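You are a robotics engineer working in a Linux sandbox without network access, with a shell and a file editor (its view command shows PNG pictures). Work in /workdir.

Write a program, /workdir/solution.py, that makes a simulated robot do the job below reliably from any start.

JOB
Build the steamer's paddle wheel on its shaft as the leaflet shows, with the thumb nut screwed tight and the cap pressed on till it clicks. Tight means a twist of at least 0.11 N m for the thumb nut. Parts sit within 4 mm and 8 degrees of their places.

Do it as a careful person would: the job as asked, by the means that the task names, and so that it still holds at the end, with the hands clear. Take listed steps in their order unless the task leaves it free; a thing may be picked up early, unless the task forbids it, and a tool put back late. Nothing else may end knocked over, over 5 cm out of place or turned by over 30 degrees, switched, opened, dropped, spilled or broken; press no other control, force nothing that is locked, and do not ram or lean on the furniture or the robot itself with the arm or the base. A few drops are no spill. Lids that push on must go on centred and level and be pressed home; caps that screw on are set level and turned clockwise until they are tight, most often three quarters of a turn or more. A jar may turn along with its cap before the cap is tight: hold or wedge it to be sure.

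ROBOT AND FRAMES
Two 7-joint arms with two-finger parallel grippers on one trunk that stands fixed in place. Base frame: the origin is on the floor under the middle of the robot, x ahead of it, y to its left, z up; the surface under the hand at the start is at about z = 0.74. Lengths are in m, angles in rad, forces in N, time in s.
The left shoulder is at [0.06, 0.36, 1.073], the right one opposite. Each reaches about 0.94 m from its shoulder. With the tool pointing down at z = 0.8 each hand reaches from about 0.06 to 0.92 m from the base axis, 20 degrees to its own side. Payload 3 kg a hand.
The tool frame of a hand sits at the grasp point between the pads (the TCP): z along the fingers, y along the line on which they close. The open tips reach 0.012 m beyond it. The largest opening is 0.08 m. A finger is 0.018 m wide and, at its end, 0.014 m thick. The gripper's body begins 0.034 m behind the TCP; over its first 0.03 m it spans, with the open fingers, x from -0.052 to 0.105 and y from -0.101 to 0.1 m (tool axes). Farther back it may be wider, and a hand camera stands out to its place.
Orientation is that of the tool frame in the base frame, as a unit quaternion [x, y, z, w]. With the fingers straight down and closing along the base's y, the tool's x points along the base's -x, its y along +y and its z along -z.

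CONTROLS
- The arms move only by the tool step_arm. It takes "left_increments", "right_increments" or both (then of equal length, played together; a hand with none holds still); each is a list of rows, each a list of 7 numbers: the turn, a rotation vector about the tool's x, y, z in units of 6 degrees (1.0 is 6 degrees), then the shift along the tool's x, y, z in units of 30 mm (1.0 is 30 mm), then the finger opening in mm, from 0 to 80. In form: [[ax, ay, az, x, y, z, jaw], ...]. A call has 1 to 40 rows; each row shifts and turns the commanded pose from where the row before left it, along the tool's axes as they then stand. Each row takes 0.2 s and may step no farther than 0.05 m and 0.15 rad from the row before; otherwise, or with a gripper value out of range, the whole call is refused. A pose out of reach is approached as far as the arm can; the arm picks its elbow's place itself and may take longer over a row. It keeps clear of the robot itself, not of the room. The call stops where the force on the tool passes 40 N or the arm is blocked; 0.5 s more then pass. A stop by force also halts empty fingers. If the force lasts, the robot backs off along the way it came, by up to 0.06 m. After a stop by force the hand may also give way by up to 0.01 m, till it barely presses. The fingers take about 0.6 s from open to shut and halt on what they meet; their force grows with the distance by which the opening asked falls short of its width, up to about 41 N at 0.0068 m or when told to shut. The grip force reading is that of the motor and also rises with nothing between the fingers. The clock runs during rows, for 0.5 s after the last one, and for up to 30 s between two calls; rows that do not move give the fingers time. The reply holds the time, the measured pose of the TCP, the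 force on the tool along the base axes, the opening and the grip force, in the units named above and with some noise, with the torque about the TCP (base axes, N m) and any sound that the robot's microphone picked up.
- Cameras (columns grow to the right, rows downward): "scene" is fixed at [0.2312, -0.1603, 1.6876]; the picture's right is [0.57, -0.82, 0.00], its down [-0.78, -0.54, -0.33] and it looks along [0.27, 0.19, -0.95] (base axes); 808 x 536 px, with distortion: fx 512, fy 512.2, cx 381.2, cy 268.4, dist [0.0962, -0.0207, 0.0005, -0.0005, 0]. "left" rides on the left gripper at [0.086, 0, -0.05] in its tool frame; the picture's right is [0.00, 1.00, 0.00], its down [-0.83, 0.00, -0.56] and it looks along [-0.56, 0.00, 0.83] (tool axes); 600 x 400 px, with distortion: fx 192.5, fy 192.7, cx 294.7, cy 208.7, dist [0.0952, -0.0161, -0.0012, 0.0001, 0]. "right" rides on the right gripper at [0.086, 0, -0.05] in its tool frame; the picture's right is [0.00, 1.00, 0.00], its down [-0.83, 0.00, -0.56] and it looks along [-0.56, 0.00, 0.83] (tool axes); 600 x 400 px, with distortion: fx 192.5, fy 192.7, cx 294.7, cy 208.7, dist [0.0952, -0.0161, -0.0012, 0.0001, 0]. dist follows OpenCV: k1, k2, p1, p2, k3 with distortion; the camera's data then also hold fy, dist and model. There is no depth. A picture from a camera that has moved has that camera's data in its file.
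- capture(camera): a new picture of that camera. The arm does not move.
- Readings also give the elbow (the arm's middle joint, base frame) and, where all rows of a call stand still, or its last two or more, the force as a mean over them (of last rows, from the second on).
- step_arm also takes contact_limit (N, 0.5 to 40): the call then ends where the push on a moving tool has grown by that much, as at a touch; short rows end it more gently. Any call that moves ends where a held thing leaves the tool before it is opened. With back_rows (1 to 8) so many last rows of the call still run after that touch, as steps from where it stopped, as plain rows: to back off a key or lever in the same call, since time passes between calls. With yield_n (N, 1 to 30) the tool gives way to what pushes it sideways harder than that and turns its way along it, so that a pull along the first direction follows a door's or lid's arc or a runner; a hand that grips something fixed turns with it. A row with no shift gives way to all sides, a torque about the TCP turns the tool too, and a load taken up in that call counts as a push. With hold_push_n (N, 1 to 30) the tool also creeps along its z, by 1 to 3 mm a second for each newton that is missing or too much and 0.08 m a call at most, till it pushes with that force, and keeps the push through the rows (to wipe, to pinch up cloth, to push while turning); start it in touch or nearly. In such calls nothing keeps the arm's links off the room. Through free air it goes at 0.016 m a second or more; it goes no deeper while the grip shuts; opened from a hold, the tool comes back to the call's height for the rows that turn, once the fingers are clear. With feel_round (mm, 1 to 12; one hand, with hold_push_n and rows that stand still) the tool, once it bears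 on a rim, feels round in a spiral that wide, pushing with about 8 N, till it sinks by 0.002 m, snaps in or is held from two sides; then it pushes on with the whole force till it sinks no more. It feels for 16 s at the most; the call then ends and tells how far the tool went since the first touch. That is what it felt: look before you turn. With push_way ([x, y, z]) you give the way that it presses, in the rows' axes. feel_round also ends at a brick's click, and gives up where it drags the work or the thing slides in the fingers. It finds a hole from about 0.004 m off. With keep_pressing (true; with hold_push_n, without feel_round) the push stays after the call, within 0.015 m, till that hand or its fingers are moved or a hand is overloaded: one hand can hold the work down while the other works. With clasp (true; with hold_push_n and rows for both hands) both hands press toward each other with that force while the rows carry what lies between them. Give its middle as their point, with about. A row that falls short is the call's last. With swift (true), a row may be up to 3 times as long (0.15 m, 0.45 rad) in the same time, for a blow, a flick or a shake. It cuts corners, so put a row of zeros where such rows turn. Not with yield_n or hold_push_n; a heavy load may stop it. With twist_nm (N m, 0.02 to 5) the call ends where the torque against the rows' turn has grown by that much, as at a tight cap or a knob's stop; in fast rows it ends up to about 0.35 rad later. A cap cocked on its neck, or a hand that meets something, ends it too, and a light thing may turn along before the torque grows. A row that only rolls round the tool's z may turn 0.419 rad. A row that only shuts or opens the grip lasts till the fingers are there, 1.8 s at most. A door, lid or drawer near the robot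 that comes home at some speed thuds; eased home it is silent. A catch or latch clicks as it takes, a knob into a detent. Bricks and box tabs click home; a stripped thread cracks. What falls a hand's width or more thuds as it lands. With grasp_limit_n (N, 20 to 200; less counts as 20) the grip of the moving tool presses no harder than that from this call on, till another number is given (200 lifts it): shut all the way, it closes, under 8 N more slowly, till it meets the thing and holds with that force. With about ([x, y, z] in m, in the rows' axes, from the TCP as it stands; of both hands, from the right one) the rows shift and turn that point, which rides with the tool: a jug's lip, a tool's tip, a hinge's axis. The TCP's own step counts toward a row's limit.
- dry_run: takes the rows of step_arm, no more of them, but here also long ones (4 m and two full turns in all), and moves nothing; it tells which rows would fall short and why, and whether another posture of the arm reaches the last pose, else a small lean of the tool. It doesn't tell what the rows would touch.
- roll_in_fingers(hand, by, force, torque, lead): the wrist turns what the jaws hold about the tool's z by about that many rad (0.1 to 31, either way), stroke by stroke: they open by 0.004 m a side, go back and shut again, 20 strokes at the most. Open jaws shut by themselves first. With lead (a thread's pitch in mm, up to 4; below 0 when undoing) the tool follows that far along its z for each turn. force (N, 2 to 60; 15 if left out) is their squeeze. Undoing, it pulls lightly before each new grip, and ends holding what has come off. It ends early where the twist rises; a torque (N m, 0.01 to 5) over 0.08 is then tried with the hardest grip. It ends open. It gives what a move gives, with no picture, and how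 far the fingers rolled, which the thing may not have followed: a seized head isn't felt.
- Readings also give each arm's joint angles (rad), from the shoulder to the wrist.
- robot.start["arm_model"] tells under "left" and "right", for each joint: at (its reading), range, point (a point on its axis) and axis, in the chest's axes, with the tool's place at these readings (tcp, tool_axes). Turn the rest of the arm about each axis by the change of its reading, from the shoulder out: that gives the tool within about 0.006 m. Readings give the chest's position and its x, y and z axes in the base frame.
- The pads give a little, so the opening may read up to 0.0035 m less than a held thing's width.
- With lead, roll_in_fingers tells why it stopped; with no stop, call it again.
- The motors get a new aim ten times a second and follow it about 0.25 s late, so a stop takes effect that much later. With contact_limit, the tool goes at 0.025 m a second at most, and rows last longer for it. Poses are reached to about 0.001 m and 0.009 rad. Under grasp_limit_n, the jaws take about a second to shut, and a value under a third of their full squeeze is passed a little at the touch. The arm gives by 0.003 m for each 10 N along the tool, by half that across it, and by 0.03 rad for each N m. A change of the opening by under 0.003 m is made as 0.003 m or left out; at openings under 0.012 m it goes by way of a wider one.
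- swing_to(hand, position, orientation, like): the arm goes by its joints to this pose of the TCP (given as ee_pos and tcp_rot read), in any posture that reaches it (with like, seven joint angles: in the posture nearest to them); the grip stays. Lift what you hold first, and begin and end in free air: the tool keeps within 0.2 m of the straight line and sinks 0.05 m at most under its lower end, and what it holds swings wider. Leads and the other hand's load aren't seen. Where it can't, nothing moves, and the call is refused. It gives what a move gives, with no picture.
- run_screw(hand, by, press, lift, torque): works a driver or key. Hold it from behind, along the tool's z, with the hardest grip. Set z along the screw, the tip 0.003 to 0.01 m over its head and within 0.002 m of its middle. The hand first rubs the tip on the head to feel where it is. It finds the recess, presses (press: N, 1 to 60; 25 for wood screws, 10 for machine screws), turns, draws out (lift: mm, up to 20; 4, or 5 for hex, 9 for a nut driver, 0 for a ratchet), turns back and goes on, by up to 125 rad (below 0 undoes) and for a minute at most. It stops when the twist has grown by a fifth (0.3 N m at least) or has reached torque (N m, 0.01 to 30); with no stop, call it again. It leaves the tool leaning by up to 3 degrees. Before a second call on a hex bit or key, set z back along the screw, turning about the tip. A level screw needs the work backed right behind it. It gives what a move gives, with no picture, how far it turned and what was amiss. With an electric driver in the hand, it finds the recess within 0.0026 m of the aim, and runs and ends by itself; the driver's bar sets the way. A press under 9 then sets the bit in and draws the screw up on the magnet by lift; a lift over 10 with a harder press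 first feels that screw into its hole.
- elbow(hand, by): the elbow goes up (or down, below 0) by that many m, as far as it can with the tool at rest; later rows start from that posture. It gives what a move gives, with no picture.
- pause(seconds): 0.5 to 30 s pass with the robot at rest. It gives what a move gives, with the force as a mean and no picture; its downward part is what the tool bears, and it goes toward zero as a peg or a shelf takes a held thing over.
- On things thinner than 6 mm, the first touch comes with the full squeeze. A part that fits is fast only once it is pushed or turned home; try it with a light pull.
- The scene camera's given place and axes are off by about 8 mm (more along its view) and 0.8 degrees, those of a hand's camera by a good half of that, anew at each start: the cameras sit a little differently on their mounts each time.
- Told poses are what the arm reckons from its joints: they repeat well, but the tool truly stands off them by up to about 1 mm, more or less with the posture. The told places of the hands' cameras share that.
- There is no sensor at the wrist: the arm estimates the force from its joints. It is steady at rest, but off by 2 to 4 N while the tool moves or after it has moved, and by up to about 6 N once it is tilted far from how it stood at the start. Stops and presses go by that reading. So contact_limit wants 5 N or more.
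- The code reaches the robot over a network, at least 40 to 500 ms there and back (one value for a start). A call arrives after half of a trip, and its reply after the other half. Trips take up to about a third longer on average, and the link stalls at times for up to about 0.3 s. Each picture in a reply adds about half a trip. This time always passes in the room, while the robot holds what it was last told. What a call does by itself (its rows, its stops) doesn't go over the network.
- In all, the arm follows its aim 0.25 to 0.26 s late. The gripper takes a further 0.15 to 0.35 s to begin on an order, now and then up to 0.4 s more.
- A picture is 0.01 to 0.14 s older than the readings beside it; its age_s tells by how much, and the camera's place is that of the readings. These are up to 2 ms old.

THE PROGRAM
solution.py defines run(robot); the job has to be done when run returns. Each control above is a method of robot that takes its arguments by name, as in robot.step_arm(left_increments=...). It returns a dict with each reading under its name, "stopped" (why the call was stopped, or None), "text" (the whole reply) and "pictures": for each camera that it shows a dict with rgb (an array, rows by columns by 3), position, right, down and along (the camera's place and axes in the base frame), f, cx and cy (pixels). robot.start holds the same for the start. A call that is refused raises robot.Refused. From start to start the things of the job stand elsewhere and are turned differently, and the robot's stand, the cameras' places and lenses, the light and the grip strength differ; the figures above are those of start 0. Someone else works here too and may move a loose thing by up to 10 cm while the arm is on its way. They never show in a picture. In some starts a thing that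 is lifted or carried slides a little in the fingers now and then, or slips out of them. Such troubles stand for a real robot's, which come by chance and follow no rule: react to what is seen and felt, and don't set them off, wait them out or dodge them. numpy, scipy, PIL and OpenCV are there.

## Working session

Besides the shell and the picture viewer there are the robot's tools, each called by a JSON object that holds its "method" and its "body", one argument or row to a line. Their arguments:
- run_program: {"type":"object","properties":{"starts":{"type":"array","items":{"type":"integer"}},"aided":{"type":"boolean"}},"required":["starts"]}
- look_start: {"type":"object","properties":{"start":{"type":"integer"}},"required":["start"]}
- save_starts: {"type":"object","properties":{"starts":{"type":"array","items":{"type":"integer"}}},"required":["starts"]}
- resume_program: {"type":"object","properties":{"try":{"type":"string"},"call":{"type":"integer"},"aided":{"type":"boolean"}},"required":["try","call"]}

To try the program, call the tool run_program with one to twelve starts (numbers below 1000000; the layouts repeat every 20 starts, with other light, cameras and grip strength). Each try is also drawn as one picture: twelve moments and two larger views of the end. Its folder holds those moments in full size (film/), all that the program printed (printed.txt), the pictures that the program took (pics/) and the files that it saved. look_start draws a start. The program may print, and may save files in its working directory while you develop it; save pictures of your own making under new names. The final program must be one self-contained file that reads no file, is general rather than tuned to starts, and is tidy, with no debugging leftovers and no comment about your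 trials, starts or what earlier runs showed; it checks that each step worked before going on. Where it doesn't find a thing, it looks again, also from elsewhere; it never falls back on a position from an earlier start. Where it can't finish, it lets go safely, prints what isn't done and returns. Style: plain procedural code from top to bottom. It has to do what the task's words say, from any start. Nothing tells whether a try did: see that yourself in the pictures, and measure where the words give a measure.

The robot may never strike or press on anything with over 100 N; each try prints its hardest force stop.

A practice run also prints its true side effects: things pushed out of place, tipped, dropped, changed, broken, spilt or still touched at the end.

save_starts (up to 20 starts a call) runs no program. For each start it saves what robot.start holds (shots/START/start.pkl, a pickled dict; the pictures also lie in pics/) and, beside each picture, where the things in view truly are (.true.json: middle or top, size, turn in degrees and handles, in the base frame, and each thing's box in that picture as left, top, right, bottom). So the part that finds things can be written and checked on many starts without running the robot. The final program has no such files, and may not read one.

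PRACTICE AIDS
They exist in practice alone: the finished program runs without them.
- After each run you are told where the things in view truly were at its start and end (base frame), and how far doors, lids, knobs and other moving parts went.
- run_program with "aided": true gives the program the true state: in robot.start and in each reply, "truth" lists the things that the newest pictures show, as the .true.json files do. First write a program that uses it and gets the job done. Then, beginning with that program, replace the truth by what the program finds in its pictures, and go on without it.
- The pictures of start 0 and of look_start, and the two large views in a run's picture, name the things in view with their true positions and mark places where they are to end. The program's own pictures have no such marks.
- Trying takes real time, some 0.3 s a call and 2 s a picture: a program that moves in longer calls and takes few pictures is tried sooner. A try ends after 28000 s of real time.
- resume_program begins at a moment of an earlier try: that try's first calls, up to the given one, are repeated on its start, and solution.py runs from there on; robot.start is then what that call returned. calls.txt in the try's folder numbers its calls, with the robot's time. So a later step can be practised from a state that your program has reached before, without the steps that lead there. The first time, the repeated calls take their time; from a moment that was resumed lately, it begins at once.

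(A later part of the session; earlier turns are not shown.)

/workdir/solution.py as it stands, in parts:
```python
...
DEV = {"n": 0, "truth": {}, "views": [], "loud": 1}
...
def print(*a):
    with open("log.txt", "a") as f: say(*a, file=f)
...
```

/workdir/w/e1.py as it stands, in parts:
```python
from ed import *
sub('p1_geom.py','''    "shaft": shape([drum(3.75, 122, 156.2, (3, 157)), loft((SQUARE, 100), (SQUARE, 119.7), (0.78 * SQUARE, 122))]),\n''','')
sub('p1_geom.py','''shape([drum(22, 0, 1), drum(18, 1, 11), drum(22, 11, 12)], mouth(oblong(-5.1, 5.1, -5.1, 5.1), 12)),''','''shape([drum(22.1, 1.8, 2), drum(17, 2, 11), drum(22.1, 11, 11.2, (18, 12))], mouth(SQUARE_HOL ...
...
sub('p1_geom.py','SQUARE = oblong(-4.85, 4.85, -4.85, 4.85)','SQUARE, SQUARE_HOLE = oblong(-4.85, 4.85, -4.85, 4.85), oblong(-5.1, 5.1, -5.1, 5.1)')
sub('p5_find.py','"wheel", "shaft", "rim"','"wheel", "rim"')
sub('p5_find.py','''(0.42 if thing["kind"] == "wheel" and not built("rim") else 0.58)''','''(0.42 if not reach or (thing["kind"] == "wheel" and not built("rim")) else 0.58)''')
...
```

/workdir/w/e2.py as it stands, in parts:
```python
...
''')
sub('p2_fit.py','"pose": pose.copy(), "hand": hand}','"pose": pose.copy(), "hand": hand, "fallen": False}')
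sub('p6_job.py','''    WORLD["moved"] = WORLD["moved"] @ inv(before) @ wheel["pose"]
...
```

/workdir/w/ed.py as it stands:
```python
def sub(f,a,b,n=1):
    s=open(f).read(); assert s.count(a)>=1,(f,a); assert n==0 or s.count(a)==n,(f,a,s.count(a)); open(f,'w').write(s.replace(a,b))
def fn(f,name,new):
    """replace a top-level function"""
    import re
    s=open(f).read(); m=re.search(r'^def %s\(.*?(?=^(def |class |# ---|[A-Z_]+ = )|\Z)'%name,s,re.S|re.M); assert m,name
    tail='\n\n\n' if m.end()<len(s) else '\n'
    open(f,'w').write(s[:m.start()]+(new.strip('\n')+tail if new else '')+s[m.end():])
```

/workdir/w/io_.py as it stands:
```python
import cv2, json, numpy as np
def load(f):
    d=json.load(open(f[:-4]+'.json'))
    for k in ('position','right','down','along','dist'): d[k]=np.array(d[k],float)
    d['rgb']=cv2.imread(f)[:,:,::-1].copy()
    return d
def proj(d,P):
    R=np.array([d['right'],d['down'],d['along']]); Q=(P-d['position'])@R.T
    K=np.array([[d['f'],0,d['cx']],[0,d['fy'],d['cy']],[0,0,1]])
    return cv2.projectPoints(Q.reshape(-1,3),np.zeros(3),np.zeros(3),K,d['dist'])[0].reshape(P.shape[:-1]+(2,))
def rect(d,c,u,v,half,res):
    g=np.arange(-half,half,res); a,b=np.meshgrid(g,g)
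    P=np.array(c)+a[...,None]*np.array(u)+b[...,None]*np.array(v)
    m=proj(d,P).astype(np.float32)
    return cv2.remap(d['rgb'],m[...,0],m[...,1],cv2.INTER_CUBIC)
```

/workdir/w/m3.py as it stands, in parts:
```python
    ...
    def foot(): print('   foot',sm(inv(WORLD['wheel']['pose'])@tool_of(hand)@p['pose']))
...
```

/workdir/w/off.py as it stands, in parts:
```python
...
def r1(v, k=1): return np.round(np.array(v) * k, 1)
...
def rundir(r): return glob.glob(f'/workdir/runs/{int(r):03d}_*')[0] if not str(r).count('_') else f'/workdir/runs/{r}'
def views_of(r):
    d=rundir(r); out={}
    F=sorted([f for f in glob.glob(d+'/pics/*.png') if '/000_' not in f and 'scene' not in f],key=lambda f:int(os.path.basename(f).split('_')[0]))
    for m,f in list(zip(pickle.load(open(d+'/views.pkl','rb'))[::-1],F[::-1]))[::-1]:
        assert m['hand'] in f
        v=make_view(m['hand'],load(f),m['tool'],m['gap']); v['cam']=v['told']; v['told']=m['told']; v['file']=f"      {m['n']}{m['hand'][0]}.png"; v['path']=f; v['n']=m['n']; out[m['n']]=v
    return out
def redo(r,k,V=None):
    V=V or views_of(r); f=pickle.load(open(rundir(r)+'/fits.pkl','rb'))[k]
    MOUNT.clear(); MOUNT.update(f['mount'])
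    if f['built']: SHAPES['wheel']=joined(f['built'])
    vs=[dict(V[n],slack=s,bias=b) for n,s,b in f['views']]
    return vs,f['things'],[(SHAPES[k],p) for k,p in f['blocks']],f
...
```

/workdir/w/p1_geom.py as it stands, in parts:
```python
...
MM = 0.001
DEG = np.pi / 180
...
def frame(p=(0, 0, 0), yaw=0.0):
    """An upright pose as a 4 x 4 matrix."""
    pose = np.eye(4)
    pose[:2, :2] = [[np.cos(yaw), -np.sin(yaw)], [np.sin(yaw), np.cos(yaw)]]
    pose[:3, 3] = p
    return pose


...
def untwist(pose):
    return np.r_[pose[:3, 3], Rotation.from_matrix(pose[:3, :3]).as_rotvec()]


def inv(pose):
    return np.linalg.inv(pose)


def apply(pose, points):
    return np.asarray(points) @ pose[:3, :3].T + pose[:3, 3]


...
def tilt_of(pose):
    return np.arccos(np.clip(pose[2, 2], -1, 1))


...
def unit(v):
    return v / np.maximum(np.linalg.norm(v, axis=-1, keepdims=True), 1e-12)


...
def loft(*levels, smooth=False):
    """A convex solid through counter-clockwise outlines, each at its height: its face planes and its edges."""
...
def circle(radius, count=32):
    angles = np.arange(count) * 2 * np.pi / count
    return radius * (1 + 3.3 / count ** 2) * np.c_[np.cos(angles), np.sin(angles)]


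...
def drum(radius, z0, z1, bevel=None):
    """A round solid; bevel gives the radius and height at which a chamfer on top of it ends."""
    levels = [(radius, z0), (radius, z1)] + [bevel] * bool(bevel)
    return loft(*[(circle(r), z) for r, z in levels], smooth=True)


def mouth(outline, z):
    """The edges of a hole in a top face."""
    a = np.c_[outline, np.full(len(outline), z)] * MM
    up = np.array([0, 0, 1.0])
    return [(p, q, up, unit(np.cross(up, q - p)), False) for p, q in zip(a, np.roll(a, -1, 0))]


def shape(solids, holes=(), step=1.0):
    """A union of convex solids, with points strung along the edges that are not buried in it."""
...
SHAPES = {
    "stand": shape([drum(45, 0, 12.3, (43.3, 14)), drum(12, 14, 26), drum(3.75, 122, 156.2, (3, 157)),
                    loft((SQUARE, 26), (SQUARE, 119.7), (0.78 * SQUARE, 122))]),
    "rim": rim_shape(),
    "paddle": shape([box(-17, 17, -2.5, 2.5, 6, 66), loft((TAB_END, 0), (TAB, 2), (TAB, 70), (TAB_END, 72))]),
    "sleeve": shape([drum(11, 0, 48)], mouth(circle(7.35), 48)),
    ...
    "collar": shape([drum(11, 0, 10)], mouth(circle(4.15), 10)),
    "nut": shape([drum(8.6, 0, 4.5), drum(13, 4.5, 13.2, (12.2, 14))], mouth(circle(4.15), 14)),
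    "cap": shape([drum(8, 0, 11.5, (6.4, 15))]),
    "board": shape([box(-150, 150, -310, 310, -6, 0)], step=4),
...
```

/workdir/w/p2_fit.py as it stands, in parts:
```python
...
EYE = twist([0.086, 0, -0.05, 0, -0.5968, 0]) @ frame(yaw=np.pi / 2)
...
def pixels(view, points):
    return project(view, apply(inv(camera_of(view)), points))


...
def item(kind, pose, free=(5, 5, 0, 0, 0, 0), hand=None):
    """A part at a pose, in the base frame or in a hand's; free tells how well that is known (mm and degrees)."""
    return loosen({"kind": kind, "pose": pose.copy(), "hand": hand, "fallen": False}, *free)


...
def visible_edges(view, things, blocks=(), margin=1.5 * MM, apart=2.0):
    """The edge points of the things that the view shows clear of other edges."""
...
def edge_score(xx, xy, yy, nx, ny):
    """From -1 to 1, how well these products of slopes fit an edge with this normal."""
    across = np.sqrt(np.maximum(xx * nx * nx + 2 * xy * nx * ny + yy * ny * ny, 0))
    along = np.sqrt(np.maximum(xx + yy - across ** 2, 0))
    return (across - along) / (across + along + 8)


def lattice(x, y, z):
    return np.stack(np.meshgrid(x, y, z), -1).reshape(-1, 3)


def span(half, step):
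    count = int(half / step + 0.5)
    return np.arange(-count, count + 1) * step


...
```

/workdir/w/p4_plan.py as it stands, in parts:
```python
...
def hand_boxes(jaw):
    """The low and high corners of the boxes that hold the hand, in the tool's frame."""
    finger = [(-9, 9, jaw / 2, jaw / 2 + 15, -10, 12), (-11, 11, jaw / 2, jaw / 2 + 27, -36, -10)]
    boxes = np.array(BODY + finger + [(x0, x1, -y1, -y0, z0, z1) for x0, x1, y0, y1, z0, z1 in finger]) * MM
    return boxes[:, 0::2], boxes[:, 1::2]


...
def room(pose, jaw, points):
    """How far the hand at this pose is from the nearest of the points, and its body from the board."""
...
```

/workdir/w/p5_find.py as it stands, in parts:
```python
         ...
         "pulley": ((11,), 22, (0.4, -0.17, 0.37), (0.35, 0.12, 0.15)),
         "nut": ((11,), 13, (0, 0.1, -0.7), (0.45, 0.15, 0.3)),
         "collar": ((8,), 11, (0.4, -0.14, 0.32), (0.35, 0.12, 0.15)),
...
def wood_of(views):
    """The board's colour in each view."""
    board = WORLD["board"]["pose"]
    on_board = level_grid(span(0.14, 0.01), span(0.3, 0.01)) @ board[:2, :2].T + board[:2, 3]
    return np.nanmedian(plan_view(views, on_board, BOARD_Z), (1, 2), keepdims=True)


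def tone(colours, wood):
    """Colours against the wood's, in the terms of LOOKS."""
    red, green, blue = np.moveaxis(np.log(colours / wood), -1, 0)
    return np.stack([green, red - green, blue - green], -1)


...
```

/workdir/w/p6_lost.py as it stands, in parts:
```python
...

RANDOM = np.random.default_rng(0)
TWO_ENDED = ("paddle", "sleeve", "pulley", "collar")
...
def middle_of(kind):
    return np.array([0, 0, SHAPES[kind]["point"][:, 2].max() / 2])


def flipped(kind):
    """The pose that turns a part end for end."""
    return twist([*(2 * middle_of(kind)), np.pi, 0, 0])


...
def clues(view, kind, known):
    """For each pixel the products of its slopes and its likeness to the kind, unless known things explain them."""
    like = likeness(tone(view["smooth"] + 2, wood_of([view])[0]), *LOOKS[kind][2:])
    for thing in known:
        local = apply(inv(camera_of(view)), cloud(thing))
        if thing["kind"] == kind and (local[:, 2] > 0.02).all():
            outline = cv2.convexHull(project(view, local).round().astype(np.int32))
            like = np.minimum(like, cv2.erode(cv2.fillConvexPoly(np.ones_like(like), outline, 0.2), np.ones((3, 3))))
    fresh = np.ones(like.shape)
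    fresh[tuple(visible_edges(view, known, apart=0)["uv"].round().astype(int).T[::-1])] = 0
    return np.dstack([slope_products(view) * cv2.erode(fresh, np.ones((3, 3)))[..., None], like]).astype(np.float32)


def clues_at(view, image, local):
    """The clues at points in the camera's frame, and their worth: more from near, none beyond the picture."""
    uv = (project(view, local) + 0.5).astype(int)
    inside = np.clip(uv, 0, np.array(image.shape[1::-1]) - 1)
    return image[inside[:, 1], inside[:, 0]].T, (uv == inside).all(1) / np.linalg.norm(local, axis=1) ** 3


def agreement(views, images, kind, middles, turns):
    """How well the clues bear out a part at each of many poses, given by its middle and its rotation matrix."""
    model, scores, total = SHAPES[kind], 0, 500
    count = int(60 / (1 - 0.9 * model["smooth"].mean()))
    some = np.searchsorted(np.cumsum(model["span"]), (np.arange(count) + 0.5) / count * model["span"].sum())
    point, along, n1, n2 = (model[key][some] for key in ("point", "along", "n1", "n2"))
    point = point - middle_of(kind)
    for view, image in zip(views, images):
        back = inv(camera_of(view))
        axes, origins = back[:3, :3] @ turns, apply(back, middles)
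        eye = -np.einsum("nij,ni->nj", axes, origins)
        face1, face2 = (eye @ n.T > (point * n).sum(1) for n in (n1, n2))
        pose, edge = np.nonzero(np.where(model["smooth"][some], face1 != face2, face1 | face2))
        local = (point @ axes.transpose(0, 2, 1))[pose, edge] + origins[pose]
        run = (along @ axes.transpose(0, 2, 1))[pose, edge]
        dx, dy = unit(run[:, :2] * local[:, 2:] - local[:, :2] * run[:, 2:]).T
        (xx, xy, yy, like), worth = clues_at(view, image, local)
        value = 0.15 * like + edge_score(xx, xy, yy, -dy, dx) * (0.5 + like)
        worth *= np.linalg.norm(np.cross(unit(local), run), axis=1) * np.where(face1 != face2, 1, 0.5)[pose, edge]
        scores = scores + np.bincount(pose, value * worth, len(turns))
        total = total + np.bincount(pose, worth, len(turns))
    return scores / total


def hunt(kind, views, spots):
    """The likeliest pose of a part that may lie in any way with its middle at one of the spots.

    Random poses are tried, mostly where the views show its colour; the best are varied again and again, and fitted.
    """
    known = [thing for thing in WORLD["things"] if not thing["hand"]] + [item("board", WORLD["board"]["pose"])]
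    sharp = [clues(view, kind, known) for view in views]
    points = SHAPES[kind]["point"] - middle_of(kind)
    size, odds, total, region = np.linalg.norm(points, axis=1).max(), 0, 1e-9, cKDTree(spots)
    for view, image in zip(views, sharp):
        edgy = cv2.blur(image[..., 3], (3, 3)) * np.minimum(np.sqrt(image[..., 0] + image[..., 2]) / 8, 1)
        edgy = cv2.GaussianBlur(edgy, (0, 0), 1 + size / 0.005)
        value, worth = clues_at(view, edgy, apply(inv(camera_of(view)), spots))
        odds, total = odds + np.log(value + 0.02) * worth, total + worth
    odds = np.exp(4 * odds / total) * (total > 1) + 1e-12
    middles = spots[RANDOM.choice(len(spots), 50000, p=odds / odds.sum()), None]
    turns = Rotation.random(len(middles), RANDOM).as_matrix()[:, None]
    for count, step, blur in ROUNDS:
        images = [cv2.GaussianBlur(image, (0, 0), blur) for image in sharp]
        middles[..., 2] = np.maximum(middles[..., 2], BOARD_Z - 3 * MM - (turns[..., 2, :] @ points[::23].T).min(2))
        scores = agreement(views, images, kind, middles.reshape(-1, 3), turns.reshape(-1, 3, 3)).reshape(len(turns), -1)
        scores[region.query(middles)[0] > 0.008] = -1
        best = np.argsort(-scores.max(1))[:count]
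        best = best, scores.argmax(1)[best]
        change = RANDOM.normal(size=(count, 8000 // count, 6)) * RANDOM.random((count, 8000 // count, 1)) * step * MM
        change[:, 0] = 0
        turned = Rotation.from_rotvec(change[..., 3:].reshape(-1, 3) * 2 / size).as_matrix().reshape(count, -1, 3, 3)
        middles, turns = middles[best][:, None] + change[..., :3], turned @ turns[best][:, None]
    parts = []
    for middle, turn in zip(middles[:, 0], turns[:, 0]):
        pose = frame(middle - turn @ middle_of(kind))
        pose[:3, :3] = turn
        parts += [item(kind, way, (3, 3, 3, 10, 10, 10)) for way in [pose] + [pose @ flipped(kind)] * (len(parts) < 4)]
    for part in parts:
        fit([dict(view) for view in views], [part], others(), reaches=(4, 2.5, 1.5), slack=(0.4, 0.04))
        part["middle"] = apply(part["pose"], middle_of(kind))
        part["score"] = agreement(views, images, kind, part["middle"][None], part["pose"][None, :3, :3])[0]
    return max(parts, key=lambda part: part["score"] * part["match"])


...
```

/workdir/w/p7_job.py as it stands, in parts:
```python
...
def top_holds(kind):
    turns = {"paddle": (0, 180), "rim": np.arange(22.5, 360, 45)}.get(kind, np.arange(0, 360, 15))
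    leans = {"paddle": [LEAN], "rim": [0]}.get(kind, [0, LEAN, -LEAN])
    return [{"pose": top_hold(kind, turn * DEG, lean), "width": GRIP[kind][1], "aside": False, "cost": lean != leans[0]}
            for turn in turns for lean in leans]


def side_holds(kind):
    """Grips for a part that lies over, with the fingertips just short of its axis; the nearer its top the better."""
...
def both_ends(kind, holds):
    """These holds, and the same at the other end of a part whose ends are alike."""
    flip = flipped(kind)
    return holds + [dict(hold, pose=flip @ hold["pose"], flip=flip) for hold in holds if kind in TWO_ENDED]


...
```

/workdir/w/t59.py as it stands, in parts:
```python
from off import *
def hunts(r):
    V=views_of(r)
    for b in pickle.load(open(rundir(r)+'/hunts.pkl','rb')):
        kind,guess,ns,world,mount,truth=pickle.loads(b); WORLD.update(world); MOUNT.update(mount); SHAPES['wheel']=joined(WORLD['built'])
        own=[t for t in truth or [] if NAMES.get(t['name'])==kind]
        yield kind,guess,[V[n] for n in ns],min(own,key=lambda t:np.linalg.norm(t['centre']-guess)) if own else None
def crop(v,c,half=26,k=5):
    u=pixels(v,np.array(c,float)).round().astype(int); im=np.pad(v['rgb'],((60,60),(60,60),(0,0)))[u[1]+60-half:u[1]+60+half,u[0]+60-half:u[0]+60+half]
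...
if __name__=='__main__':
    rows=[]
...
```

View /workdir/w/a.png

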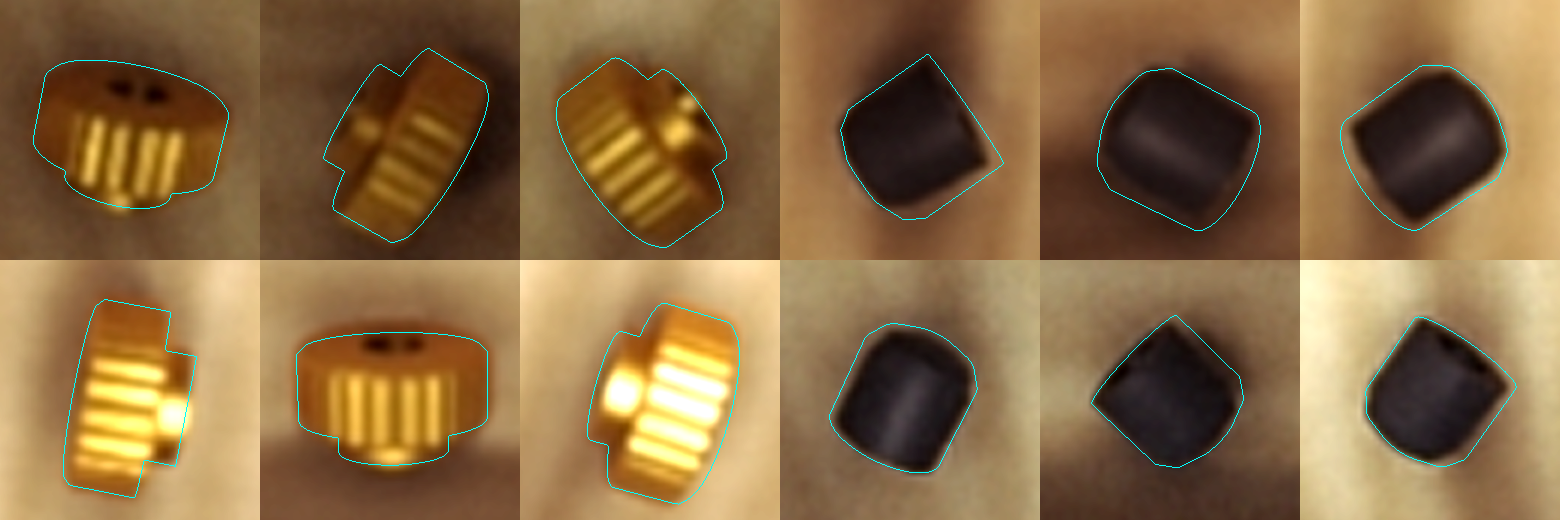

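```bash
cd /workdir/w; python3 - <<'EOF'
from ed import *
f='p1_geom.py'
sub(f,'drum(8.6, 0, 4.5)','drum(7, 0, 4.5)')
sub(f,'shape([drum(8, 0, 11.5, (6.4, 15))])','shape([loft(*[(circle(r), z) for r, z in ((8, 0), (8, 12), (6.4, 14.5), (3.2, 16))], smooth=True)])')
EOF
cat > t61.py <<'EOF'
from t59 import *
P=pickle.load(open('nut_poses.pkl','rb'))
for r,pose in zip(('025_start312','025_start316','025_start317','025_start315'),P):
    k,g,vs,t=[h for h in hunts(r) if h[0]=='nut' and np.linalg.norm(h[3]['centre']-h[1])<.012][-1]
    for v in vs:
        T=tone(v['smooth']+2,wood_of([v])[0]); m=np.zeros(T.shape[:2],np.uint8)
        pts=SHAPES['nut']['point']; cv2.fillConvexPoly(m,cv2.convexHull(pixels(v,apply(pose,pts[pts[:,2]>.004])).round().astype(np.int32)),1)
        i=cv2.erode(m,np.ones((3,3)))>0; o=(cv2.dilate(m,np.ones((15,15)))>0)&(cv2.dilate(m,np.ones((9,9)))==0)
        print(r[-3:],'in',*np.percentile(T[i],[10,50,90],axis=0).T.round(2),'out',*np.percentile(T[o],[10,50,90],axis=0).T.round(2))
EOF
python3 t61.py
```

```text
312 in [-1.08 -0.62  0.19] [0.04 0.32 0.5 ] [-1.32 -0.83 -0.49] out [-0.48 -0.33 -0.08] [-0.02  0.06  0.12] [-0.11 -0.07 -0.04]
312 in [-0.96 -0.6  -0.23] [0.18 0.31 0.5 ] [-1.42 -0.9  -0.62] out [-1.13 -0.66 -0.42] [0.12 0.19 0.29] [-0.11 -0.07 -0.02]
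312 in [-0.79 -0.32  0.16] [-0.    0.15  0.36] [-1.41 -0.87 -0.5 ] out [-0.38 -0.16  0.17] [-0.12 -0.03  0.05] [-0.07 -0.03  0.03]
316 in [-0.81 -0.36  0.22] [0.03 0.18 0.4 ] [-1.07 -0.75 -0.46] out [-0.42 -0.2  -0.09] [-0.01  0.02  0.08] [-0.16 -0.11 -0.07]
316 in [-0.9  -0.61 -0.07] [0.1  0.3  0.46] [-1.22 -0.89 -0.68] out [-1.03 -0.4  -0.13] [0.   0.09 0.27] [-0.18 -0.16 -0.12]
316 in [-0.87 -0.21  0.3 ] [0.   0.11 0.36] [-1.04 -0.49 -0.12] out [-0.57 -0.27 -0.13] [0.03 0.06 0.13] [-0.17 -0.13 -0.07]
317 in [-1.41 -0.98 -0.14] [0.14 0.41 0.62] [-1.67 -0.89 -0.47] out [-1.51 -0.57 -0.37] [0.07 0.14 0.27] [-0.13 -0.09 -0.03]
317 in [-0.85 -0.48  0.09] [0.03 0.2  0.33] [-1.46 -0.8  -0.48] out [-1.1  -0.64 -0.29] [0.01 0.09 0.18] [-0.11 -0.07 -0.03]
317 in [-0.78 -0.46 -0.02] [0.07 0.23 0.35] [-1.34 -0.89 -0.61] out [-0.35 -0.02  0.21] [-0.11 -0.06  0.05] [-0.22 -0.17 -0.11]
315 in [-1.02 -0.76  0.04] [0.11 0.36 0.51] [-1.22 -0.71 -0.4 ] out [-0.5  -0.39 -0.19] [0.04 0.11 0.15] [-0.07 -0.04 -0.02]
315 in [-0.98 -0.6  -0.21] [0.13 0.27 0.43] [-1.26 -0.78 -0.52] out [-1.09 -0.61 -0.36] [0.06 0.11 0.2 ] [-0.02  0.    0.06]
315 in [-0.76 -0.26  0.28] [0.03 0.21 0.43] [-1.34 -0.8  -0.44] out [-0.42 -0.07  0.1 ] [-0.06  0.    0.08] [-0.05 -0.01  0.01]
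```

```bash
cd /workdir/w; python3 - <<'EOF'
from ed import *
sub('p5_find.py','(0, 0.1, -0.7), (0.45, 0.15, 0.3)','(-0.2, 0.17, -0.85), (0.7, 0.2, 0.33)')
f='p6_lost.py'
sub(f,'''    return np.dstack([slope_products(view) * cv2.erode(fresh, np.ones((3, 3)))[..., None], like]).astype(np.float32)''',
'''    edges = np.dstack([slope_products(view), *slopes(like)]) * cv2.erode(fresh, np.ones((3, 3)))[..., None]
    return np.dstack([like, edges]).astype(np.float32)''')
sub(f,'''"""For each pixel the products of its slopes and its likeness to the kind, unless known things explain them."""''','''"""For each pixel its likeness to the kind, its slope products and that likeness's slopes, known things left out."""''')
sub(f,'''def agreement(views, images, kind, middles, turns):''','''def agreement(views, images, blur, kind, middles, turns):''')
sub(f,'''    point = point - middle_of(kind)
''','''    point, sense = point - middle_of(kind), np.sign((np.cross(n1, n2) * along).sum(1))
''')
sub(f,'''        (xx, xy, yy, like), worth = clues_at(view, image, local)
        value = 0.15 * like + edge_score(xx, xy, yy, -dy, dx) * (0.5 + like)
        worth *= np.linalg.norm(np.cross(unit(local), run), axis=1) * np.where(face1 != face2, 1, 0.5)[pose, edge]
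''','''        inward = (face1 * sense - face2 * sense)[pose, edge]
        (like, xx, xy, yy, like_x, like_y), worth = clues_at(view, image, local)
        value = 0.15 * like + edge_score(xx, xy, yy, -dy, dx) * (0.5 + like)
        value += SW * (1 + blur) * inward * (like_x * dy - like_y * dx)
        worth *= np.linalg.norm(np.cross(unit(local), run), axis=1) * np.where(inward, 1, IW)
''')
sub(f,'cv2.blur(image[..., 3], (3, 3)) * np.minimum(np.sqrt(image[..., 0] + image[..., 2]) / 8, 1)','cv2.blur(image[..., 0], (3, 3)) * np.minimum(np.sqrt(image[..., 1] + image[..., 3]) / 8, 1)')
sub(f,'''        scores = agreement(views, images, kind, middles.reshape(-1, 3), turns.reshape(-1, 3, 3)).reshape(len(turns), -1)
        scores[region.query(middles)[0] > 0.008] = -1
''','''        scores = agreement(views, images, blur, kind, middles.reshape(-1, 3), turns.reshape(-1, 3, 3))
        scores = np.where(region.query(middles)[0] < 0.008, scores.reshape(len(turns), -1), -1)
''')
sub(f,'agreement(views, images, kind, part','agreement(views, images, blur, kind, part')
sub(f,'RANDOM = ','SW, IW = 1.5, 0.5\nRANDOM = ')
f='p2_fit.py'
fn(f,'slope_products','''
def slopes(image):
    return [cv2.Sobel(image, -1, *way, scale=0.125) for way in ((1, 0), (0, 1))]


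def slope_products(view):
    gx, gy = slopes(view["smooth"])
    return np.dstack([(gx * gx).sum(2), (gx * gy).sum(2), (gy * gy).sum(2)])
''')
EOF
cat > t62.py <<'EOF'
from t59 import *
import off
kinds=sys.argv[1].split(',')
for a in sys.argv[3:]: k,v=a.split('='); setattr(off,k,eval(v))
for r in sorted(glob.glob(f'../runs/{sys.argv[2]}_*')):
    r=os.path.basename(r); seen=[]; out=[]
    for kind,g,vs,t in hunts(r):
        if kind not in kinds or any(np.linalg.norm(g-s)<.015 for s in seen): continue
        seen.append(g); p=hunt(kind,vs,g+lattice(*[span(.024,.004)]*3)); e=np.linalg.norm(t['centre']-p['middle'])*1000
        true=np.linalg.norm(t['centre']-g)<.04
        out.append(f"[{kind[:3]} s{p['score']:.2f} m{p['match']:.2f} "+(f"e{e:.1f} t{tilt_of(p['pose'])/DEG:.0f}/{t['tilt']} y{np.arctan2(p['pose'][1,2],p['pose'][0,2])/DEG:.0f}]" if true else "FALSE]"))
    print(r[-3:],*out,flush=True)
EOF
python3 t62.py nut 025 SW=1.5 > o1.txt 2>&1 & python3 t62.py cap 025 SW=1.5; wait; cat o1.txt; python3 t62.py nut 025 SW=-1.5 > o1.txt 2>&1 & python3 t62.py cap 025 SW=-1.5; wait; cat o1.txt
```

```text
312 [cap s0.82 m1.00 e2.7 t179/0 y13]
313 [cap s0.64 m0.52 e1.9 t172/90 y115] [cap s0.21 m0.96 FALSE] [cap s0.16 m0.51 FALSE]
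314
315
316
317 [cap s0.76 m0.63 e0.4 t172/90 y17] [cap s0.21 m0.55 FALSE] [cap s0.17 m0.37 FALSE]
312 [nut s0.39 m0.76 e2.4 t88/90 y59]
313
314
315 [nut s0.36 m0.86 e2.1 t88/90 y61] [nut s0.14 m0.48 FALSE] [nut s0.12 m0.33 FALSE]
316 [nut s0.46 m0.86 e2.5 t90/90 y180]
317 [nut s0.28 m0.50 e8.1 t61/90 y156] [nut s0.33 m0.46 e5.9 t157/90 y-129]
312 [cap s0.34 m1.00 e1.3 t0/0 y-146]
313 [cap s0.27 m0.57 e1.8 t14/90 y138] [cap s0.16 m0.34 FALSE] [cap s0.18 m0.34 FALSE]
314
315
316
317 [cap s0.22 m0.68 e3.6 t10/90 y175] [cap s0.20 m0.41 FALSE] [cap s0.34 m0.99 FALSE]
312 [nut s0.16 m0.33 e6.9 t35/90 y165]
313
314
315 [nut s0.17 m0.34 e10.4 t86/90 y151] [nut s0.15 m0.45 FALSE] [nut s0.10 m0.46 FALSE]
316 [nut s0.25 m0.50 e3.2 t77/90 y-91]
317 [nut s0.16 m0.53 e3.1 t90/90 y157] [nut s0.17 m0.43 e8.7 t89/90 y153]
```

```bash
cd /workdir/w; python3 - <<'EOF'
from ed import *
f='p6_lost.py'
sub(f,'''        best = np.argsort(-scores.max(1))[:count]
''','''        stance = np.round(turns[:, 0, 2, 2])
        best = np.concatenate([np.argsort((stance != own) * 9 - scores.max(1))[:count // 4] for own in (-1, 0, 1)])
        best = np.r_[best, np.setdiff1d(np.argsort(-scores.max(1))[:count // 2], best)][:count]
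        count = len(best)
''')
sub(f,'''        parts += [item(kind, way, (3, 3, 3, 10, 10, 10)) for way in [pose] + [pose @ flipped(kind)] * (len(parts) < 4)]
''','''        parts.append(item(kind, pose, (3, 3, 3, 10, 10, 10)))
''')
sub(f,'count = int(60 / (1 - 0.9 * model["smooth"].mean()))','count = int(min(NP / len(turns), 8) * 60 / (1 - 0.9 * model["smooth"].mean())) if len(turns) < NP else int(60 / (1 - 0.9 * model["smooth"].mean()))')
sub(f,'SW, IW = 1.5, 0.5','SW, IW, NP = 1.5, 0.5, 100')
sub(f,'''    return max(parts, key''','''    DEV["parts"] = parts  #DEV
    return max(parts, key''')
f='p1_geom.py'
sub(f,'''def mouth(''','''def dome(*levels):
    """A round solid whose outline runs smoothly through these radii and heights, from a sharp foot."""
    solid = loft(*[(circle(r), z) for r, z in levels], smooth=True)
    return dict(solid, edges=[(p, q, n1, n2, q[2] > 0) for p, q, n1, n2, _ in solid["edges"]])


def mouth(''')
sub(f,'loft(*[(circle(r), z) for r, z in ((8, 0), (8, 12), (6.4, 14.5), (3.2, 16))], smooth=True)','dome((8, 0), (8, 12), (6.4, 14.5), (3.2, 16))')
sub('t62.py','''    print(r[-3:]''','''        if true: out.append('{'+' '.join(f"{q['score']*100:.0f}/{q['match']*100:.0f}" for c in (-1,0,1) for q in sorted([q for q in DEV['parts'] if round(q['pose'][2,2])==c],key=lambda q:-q['score']*q['match'])[:1])+'}')
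    print(r[-3:]''')
EOF
for o in "SW=1.5" "SW=3 IW=0.2"; do python3 t62.py nut 025 $o > o1.txt 2>&1 & python3 t62.py cap 025 $o | grep '\['; wait; grep '\[' o1.txt; done
```

```text
312 [cap s0.92 m1.00 e1.4 t1/0 y-172] {81/100 65/60 92/100}
313 [cap s0.79 m1.00 e3.0 t90/90 y-140] {63/50 79/100 71/60} [cap s0.23 m1.00 FALSE] [cap s0.18 m0.63 FALSE]
317 [cap s0.86 m0.91 e2.9 t73/90 y45] {76/65 86/91 86/62} [cap s0.20 m0.57 FALSE] [cap s0.30 m0.00 FALSE]
312 [nut s0.35 m0.76 e2.4 t88/90 y59] {24/38 35/76 21/42}
315 [nut s0.36 m0.87 e2.0 t88/90 y61] {27/36 36/87 22/54} [nut s0.14 m0.43 FALSE] [nut s0.10 m0.34 FALSE]
316 [nut s0.44 m0.85 e2.4 t90/90 y-180] {32/46 44/85 29/45}
317 [nut s0.25 m0.49 e8.3 t97/90 y158] {26/44 25/49 26/45} [nut s0.39 m0.87 e2.8 t90/90 y-120] {30/46 39/87 25/50}
312 [cap s1.25 m1.00 e1.4 t1/0 y-169] {117/100 97/62 125/100}
313 [cap s1.04 m1.00 e3.0 t90/90 y-140] {86/56 104/100 100/60} [cap s0.24 m1.00 FALSE] [cap s0.25 m0.68 FALSE]
317 [cap s1.18 m0.91 e3.1 t73/90 y45] {115/61 118/91 123/62} [cap s0.28 m0.75 FALSE] [cap s0.41 m0.00 FALSE]
312 [nut s0.59 m0.74 e2.4 t88/90 y59] {38/33 59/74 33/41}
315 [nut s0.61 m0.87 e2.1 t88/90 y61] {45/46 61/87 43/58} [nut s0.12 m0.52 FALSE] [nut s0.14 m0.36 FALSE]
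316 [nut s0.70 m0.83 e2.5 t90/90 y-180] {46/40 70/83 41/42}
317 [nut s0.65 m0.89 e2.3 t91/90 y-120] {40/42 65/89 40/48} [nut s0.64 m0.85 e2.8 t90/90 y-120] {47/48 64/85 42/50}
```

```bash
cd /workdir/w; sed -i 's/^SW, IW, NP = 1.5, 0.5, 100/SW, IW, NP = 3, 0.2, 100/' p6_lost.py; python3 t62.py paddle 025 > o1.txt 2>&1 & python3 t62.py sleeve 025 | grep '\['; wait; grep '\[' o1.txt; (python3 t56.py 300 301 302 303 304 305 > o1.txt 2>&1 &  python3 t56.py 306 307 308 309 310 311 >o2.txt 2>&1; wait); cat o1.txt o2.txt
```

```text
312 [sle s1.24 m1.00 e1.6 t91/90 y120] {68/39 124/100 69/44} [sle s1.08 m0.94 e1.2 t180/0 y104] {108/94 40/30 107/94}
315 [sle s1.17 m0.91 e2.3 t91/90 y-122] {117/91} [sle s0.23 m0.42 FALSE] [sle s0.12 m0.51 FALSE] [sle s0.86 m0.93 e1.8 t0/0 y23] {84/91 34/31 86/93}
316 [sle s0.81 m0.96 e1.4 t0/0 y4] {78/96 38/30 81/96}
317 [sle s0.35 m0.39 FALSE] [sle s0.12 m0.50 FALSE] [sle s0.33 m0.24 FALSE] [sle s0.31 m0.51 FALSE] [sle s0.15 m0.47 FALSE] [sle s0.32 m0.36 FALSE] [sle s0.37 m0.46 FALSE]
312 [pad s0.13 m0.64 FALSE] [pad s0.53 m0.79 e2.6 t90/90 y114] {22/38 53/79 23/34}
313 [pad s0.67 m0.46 FALSE] [pad s1.21 m0.97 e0.8 t90/90 y-138] {71/54 121/97 77/54} [pad s1.33 m0.97 e0.5 t90/90 y42] {62/46 133/97 74/40}
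314 [pad s0.93 m0.83 e0.3 t91/90 y79] {63/56 93/83 61/58}
315 [pad s1.23 m0.87 e1.1 t90/90 y-79] {88/63 123/87 85/70}
316 [pad s0.30 m0.60 FALSE] [pad s1.05 m0.91 e1.4 t90/90 y-139] {44/32 105/91 39/35} [pad s1.10 m0.88 e0.9 t90/90 y-144] {47/46 110/88 52/43}
317 [pad s0.89 m0.87 e1.1 t90/90 y-113] {40/38 89/87 37/34}
Still running in the background as job /tmp/bash_jobs.1000/53111755d036 (pid 7081).
```

```bash
cd /workdir/runs; for s in 315 314; do grep -A14 " meet" 025_start$s/log.txt | head -15 | cut -c1-220; done; for s in 313 317; do grep -A4 " meet" 025_start$s/log.txt | cut -c1-200; grep -n -B4 -A1 -i "refus\|no way" 025_start$s/calls.txt | cut -c1-250| head; done; tail -3 025_start317/calls.txt | cut -c1-300
```

```text
  meet 1.0 [-7.3 -6.6  1.5] [ 1.6  5.8 -8. ]
#415 t1032 step_arm l {'contact_limit': 12} p[ 508.8  -22.4 1100.5] F[3.  0.5 2.5] Tz-0.34 gap4.6 gf22 
#417 t1034 step_arm r {'contact_limit': 12} p[ 488.4  -98.  1203.8] F[ 1.2 -0.2 -0.3] Tz0.15 gap79.9 gf0 
#419 t1036 step_arm r {'contact_limit': 12} p[ 512.3  -49.  1152.3] F[ 1.4 -0.2  0.3] Tz0.21 gap17.2 gf0 
  TRUTH #420 paddle held at [ 502.  -17. 1083.] off [-1.4 -1.4  0.7] tilt 153
#421 t1038 step_arm r {'contact_limit': 8} p[ 509.   -35.8 1124.7] F[ 1.3 -1.3  0.8] Tz0.22 gap17.2 gf0 
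#422 t1040 step_arm r {'contact_limit': 8} p[ 509.3  -34.8 1121.2] F[3.3 0.  0.5] Tz0.27 gap17.2 gf0 stopped in row 4 (right hand): the force on the tool changed by as much as 
SETBACK the fingers did not come round the paddle
  set down paddle -110.1 -60.0 -10.6
#425 t1045 step_arm r {'contact_limit': 12} p[ 360.3 -420.  1050. ] F[ 2.2 -2.2 -0.6] Tz0.05 gap17.2 gf0 
#427 t1054 step_arm l {'contact_limit': 12} p[523.1 -11.9 816.7] F[0.8 3.1 0.3] Tz0.08 gap4.6 gf22 
#428 t1058 step_arm l {'contact_limit': 5} p[523.9 -12.3 796.9] F[-0.3  3.8  0. ] Tz0.06 gap4.6 gf22 stopped in row 20 (left hand): the force on the tool changed by as much as 
#433 t1066 step_arm l {'contact_limit': 12} p[ 360.2  420.  1050. ] F[-1.5  0.6  2.4] Tz0.09 gap17.8 gf0 
#435 t1070 step_arm r {'contact_limit': 12} p[601.1 -93.8 954. ] F[ 1.  -2.6  1.4] Tz-0.03 gap79.9 gf0 
#438 t1073 step_arm r {'contact_limit': 12} p[583.4 -30.2 944.1] F[-0.2 -0.3  0.2] Tz-0.03 gap79.9 gf0 
  meet 0.6 [-7.4 -5.3 -4.1] [ 2.9  5.  -8.2]
#130 t281 step_arm l {'contact_limit': 12} p[508.   22.2 997.7] F[-1.7 -1.6  3.5] Tz-0.07 gap4.7 gf22 
#132 t284 step_arm r {'contact_limit': 12} p[ 465.   -56.6 1141.1] F[2.  2.3 0. ] Tz0.11 gap80.1 gf0 
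#134 t287 step_arm r {'contact_limit': 12} p[ 496.4  -13.7 1088.6] F[1.8 2.2 0.2] Tz0.02 gap17.4 gf0 
  TRUTH #135 paddle held at [ 501.   11. 1015.] off [-1.1 -0.8 -0.8] tilt 161
#136 t289 step_arm r {'contact_limit': 8} p[ 498.7   -4.1 1059.6] F[2.1 1.3 0.7] Tz0.24 gap17.4 gf0 
#137 t290 step_arm r {'contact_limit': 8} p[ 499.4    1.9 1042.8] F[ 1.9  2.3 -0.4] Tz0.27 gap17.4 gf0 
held [  20.2   -0.2   60.6  -28.4    0.3 -177.6] [ 500.7   10.8 1016.5] [([488.0, -127.0, 787.0], -93.0, 0), ([548.0, -130.0, 787.0], -93.0, 0), ([501.0, 11.0, 1015.0], -141.0, 161), ([668.0, -135.0, 787.0], -93.0, 0), (
  meet 0.9 [-4.8 -8.8 -0.1] [ 0.9  5.  -8.6]
STOP Refused('it found no way there; nothing moved')
  set down paddle -79.8 -60.0 -11.6
#343 t956 step_arm l {'contact_limit': 12} p[518.6  78.9 828.8] F[ 1.2 -0.8 -0.6] Tz0.21 gap4.7 gf29 
#344 t961 step_arm l {'contact_limit': 5} p[519.2  79.1 808.5] F[ 0.4  0.1 -0.3] Tz0.30 gap4.7 gf29 stopped in row 19 (left hand): the force on the tool changed by as much as 
  meet 0.6 [-7.3 -5.5 -4.1] [ 2.3  3.7 -9. ]
STOP Refused('it found no way there; nothing moved')
  set down paddle -90.0 -60.0 -13.4
#469 t1419 step_arm l {'contact_limit': 12} p[399.2  82.6 824.6] F[0.2 0.  1. ] Tz0.38 gap32.9 gf27 
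#470 t1423 step_arm l {'contact_limit': 5} p[398.6  83.  804.3] F[ 0.6 -2.   3.6] Tz0.10 gap32.9 gf27 stopped in row 20 (left hand): the force on the tool changed by as much as 
471 1425.5 s step_arm
472 1427.0 s step_arm
473 1427.7 s step_arm
```

```bash
cd /workdir/w; cat > t63.py <<'EOF'
from off import *
ims=[]
for r,ns in (('025_start315',(420,498)),('025_start314',(135,138))):
    V=views_of(r); F=pickle.load(open(rundir(r)+'/fits.pkl','rb'))
    for n in ns:
        k=[i for i,f in enumerate(F) if f['views'][-1][0]==n][-1]; vs,th,bl,f=redo(r,k,V); v=vs[-1]
        im=cv2.resize(v['rgb'],None,fx=3,fy=3,interpolation=cv2.INTER_CUBIC)
        for u in visible_edges(v,th,apart=0)['uv']: cv2.circle(im,tuple(((u+.5)*3).astype(int)),1,(0,255,255),-1)
        ims.append(im[380:900,680:1080]); print(n,th[0]['match'],r1(untwist(inv(f['before'][0])@th[0]['pose'])/np.repeat([MM,DEG],3)))
cv2.imwrite('a.png',np.hstack(ims)[...,::-1])
EOF
python3 t63.py; cat o1.txt o2.txt | cut -c1-230
```

```text
420 0.9496877448977801 [ 0.9 -0.8  1.4 -0.4 -0.9  0.1]
498 0.9630262343133186 [ 0.1 -0.5  1.8 -0.2 -0.4 -0.1]
135 0.952286999886512 [ 0.9 -0.  -1.  -0.3  0.1  0.1]
138 0.9287463883970968 [ 0.3 -0.1 -0.3 -0.  -0.   0. ]
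300 left 0 [s0.81 m0.94 e1/0 t0 z36] [s0.44 m0.88 e1/1 t95 z17] [s0.47 m0.96 e1/0 t90 z3] 17s
301 left 0 [s0.83 m0.93 e1/1 t27 z36] [s0.77 m0.97 e2/0 t90 z4] [s0.45 m0.84 e2/1 t90 z11] 16s
302 left 2 [s0.87 m0.82 e4/0 t105 z6] [s0.61 m0.88 e108/86 t0 z35] [s0.60 m0.74 e145/83 t0 z17] [s0.54 m0.77 e132/88 t0 z22] [s0.66 m0.86 e109/90 t0 z33] [s0.69 m0.87 e111/89 t0 z33] 15s
303 left 3 [s0.82 m0.75 e6/11 t36 z29] [s0.82 m0.75 e6/11 t36 z29] [s0.81 m0.74 e6/12 t36 z30] [s0.83 m0.74 e6/13 t36 z30] [s0.82 m0.73 e3/9 t36 z31] [s0.79 m0.75 e5/10 t36 z30] 16s
304 left 1 [s0.96 m0.93 e2/0 t90 z19] [s0.63 m0.87 e3/3 t0 z35] [s0.32 m0.61 e7/9 t0 z42] [s0.40 m0.55 e6/10 t0 z43] [s0.26 m0.56 e181/62 t0 z43] [s0.38 m0.61 e5/10 t0 z45] 17s
305 left 0 [s0.55 m0.86 e1/1 t66 z25] [s0.52 m0.79 e3/7 t33 z34] [s0.36 m0.81 e1/5 t90 z25] 18s
306 left 2 [s0.77 m0.92 e1/0 t78 z23] [s0.72 m0.98 e1/0 t90 z3] [s0.66 m0.63 e108/37 t0 z47] [s0.62 m0.62 e105/40 t0 z44] [s0.60 m0.81 e117/88 t0 z31] [s0.67 m0.71 e121/81 t0 z28] 16s
307 left 1 [s0.99 m0.88 e0/0 t36 z34] [s0.79 m0.85 e1/0 t91 z7] [s0.73 m0.92 e1/0 t20 z38] [s0.45 m0.59 e255/36 t91 z128] [s0.49 m0.57 e242/2 t91 z119] [s0.54 m0.52 e242/30 t91 z108] 14s
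308 left 0 [s1.15 m0.93 e0/0 t90 z17] [s0.98 m0.98 e1/0 t90 z3] [s0.60 m0.89 e1/0 t90 z3] 15s
309 left 1 [s1.11 m0.98 e1/0 t90 z3] [s0.73 m0.94 e1/0 t90 z3] [s0.65 m0.80 e3/5 t40 z32] [s0.47 m0.48 e8/7 t80 z12] [s0.47 m0.41 e14/46 t80 z28] [s0.45 m0.45 e15/35 t80 z31] 15s
310 left 3 [s0.90 m0.94 e2/1 t106 z23] [s0.73 m0.72 e4/10 t100 z10] [s0.74 m0.71 e5/10 t100 z12] [s0.62 m0.78 e6/9 t100 z14] [s0.73 m0.75 e4/10 t100 z11] [s0.73 m0.66 e6/10 t100 z13] 18s
```

View /workdir/w/a.png

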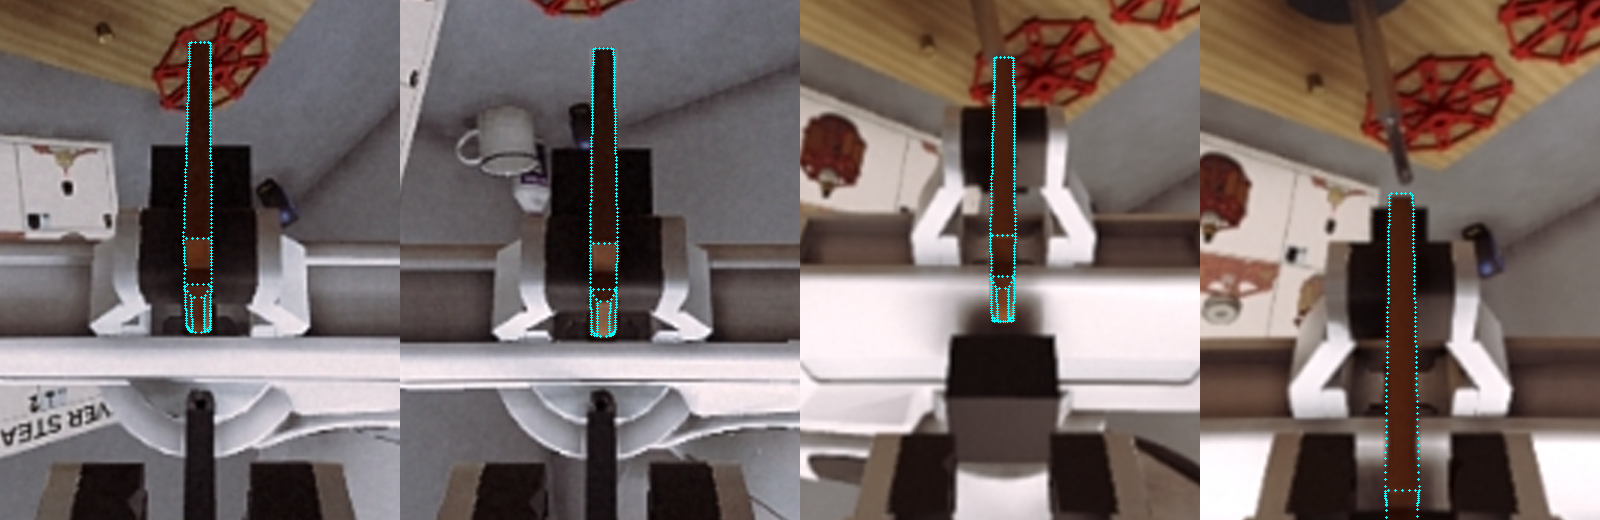

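```bash
cd /workdir/w; grep -B2 "SETBACK the fingers did not come round the" ../runs/025_start315/log.txt | cut -c1-150; grep -B12 "SETBACK the fingers did not come round the sleeve" ../runs/025_start315/log.txt | cut -c1-150 | tail -7; cat > t64.py <<'EOF'
from off import *
def hand_pts(jaw):
    lo,hi=hand_boxes(jaw); return np.vstack([lattice(*[np.linspace(a,b,int((b-a)/.004)+2) for a,b in zip(l,h)]) for l,h in zip(lo,hi)])
for h in side_holds('paddle'):
    if h['pose'][0,1]>.5 or h['pose'][1,1]<-.5: continue
    given=h['pose']; hold=max(both_ends("paddle", top_holds("paddle")),key=lambda hold: np.linalg.norm(apply(hold["pose"], EYE[:3, 3]) - apply(given, (0, 0, -0.07))))
    up=frame((0,0,2)); print(h['width'],round(np.arctan2(-inv(given)[0,2],-inv(given)[2,2])/DEG),r1(room(up@hold['pose'],17,apply(up@given,hand_pts(h['width']))),1000),end=' | ')
EOF
python3 t64.py
```

```text
#209 t597 step_arm l {'contact_limit': 8} p[577.4 142.4 773.8] F[0.6 0.9 1.9] Tz0.15 gap34.3 gf0 
#210 t599 step_arm l {'contact_limit': 5} p[576.5 140.2 766.6] F[-2.3  1.3  0.5] Tz0.22 gap34.3 gf0 
SETBACK the fingers did not come round the sleeve
--
#421 t1038 step_arm r {'contact_limit': 8} p[ 509.   -35.8 1124.7] F[ 1.3 -1.3  0.8] Tz0.22 gap17.2 gf0 
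#422 t1040 step_arm r {'contact_limit': 8} p[ 509.3  -34.8 1121.2] F[3.3 0.  0.5] Tz0.27 gap17.2 gf0 stopped in row 4 (right hand): the force on the t
SETBACK the fingers did not come round the paddle
--
#499 t1206 step_arm r {'contact_limit': 8} p[ 488.6  -37.1 1123.9] F[1.1 0.8 0.3] Tz0.22 gap16.8 gf0 
#500 t1207 step_arm r {'contact_limit': 8} p[ 489.7  -35.8 1121. ] F[ 0.1 -1.  -0.4] Tz0.06 gap16.8 gf0 stopped in row 3 (right hand): the force on th
SETBACK the fingers did not come round the paddle
--
#577 t1370 step_arm r {'contact_limit': 8} p[ 513.5  -24.8 1128.1] F[ 2.  -0.3  0.5] Tz0.46 gap16.8 gf0 
#578 t1371 step_arm r {'contact_limit': 8} p[ 514.7  -24.4 1125.2] F[ 2.2 -1.2  0.7] Tz0.27 gap16.8 gf0 stopped in row 3 (right hand): the force on th
SETBACK the fingers did not come round the paddle
== saved sleeve at call 203 t573
  grasp sleeve left 24.5 True 22 [ 578.   142.7  775.9  -19.6  -10.9 -120.5]
#206 t594 step_arm l {'contact_limit': 12} p[587.  156.6 823.6] F[-1.7  0.7  0. ] Tz0.27 gap34.3 gf0 
#208 t596 step_arm l {'contact_limit': 8} p[580.6 147.9 791.9] F[-1.3  1.2  1.9] Tz0.30 gap34.3 gf0 
#209 t597 step_arm l {'contact_limit': 8} p[577.4 142.4 773.8] F[0.6 0.9 1.9] Tz0.15 gap34.3 gf0 
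#210 t599 step_arm l {'contact_limit': 5} p[576.5 140.2 766.6] F[-2.3  1.3  0.5] Tz0.22 gap34.3 gf0 
SETBACK the fingers did not come round the sleeve
5 -110 0.0 | 5 -100 27.3 | 5 -90 27.7 | 5 -80 28.5 | 5 -70 29.5 | 5 -60 30.8 | 5 -50 32.2 | 5 -40 33.7 | 5 -30 35.3 | 5 -20 36.9 | 5 -10 37.8 | 5 0 37.5 | 5 10 37.8 | 5 20 36.9 | 34 -110 0.0 | 34 -100 0.2 | 34 -90 14.7 | 34 -80 26.2 | 34 -70 30.8 | 34 -60 31.5 | 34 -50 32.4 | 34 -40 33.6 | 34 -30 34.9 | 34 -20 36.4 | 34 -10 37.9 | 34 0 39.4 | 34 10 37.9 | 34 20 36.4 | 
```

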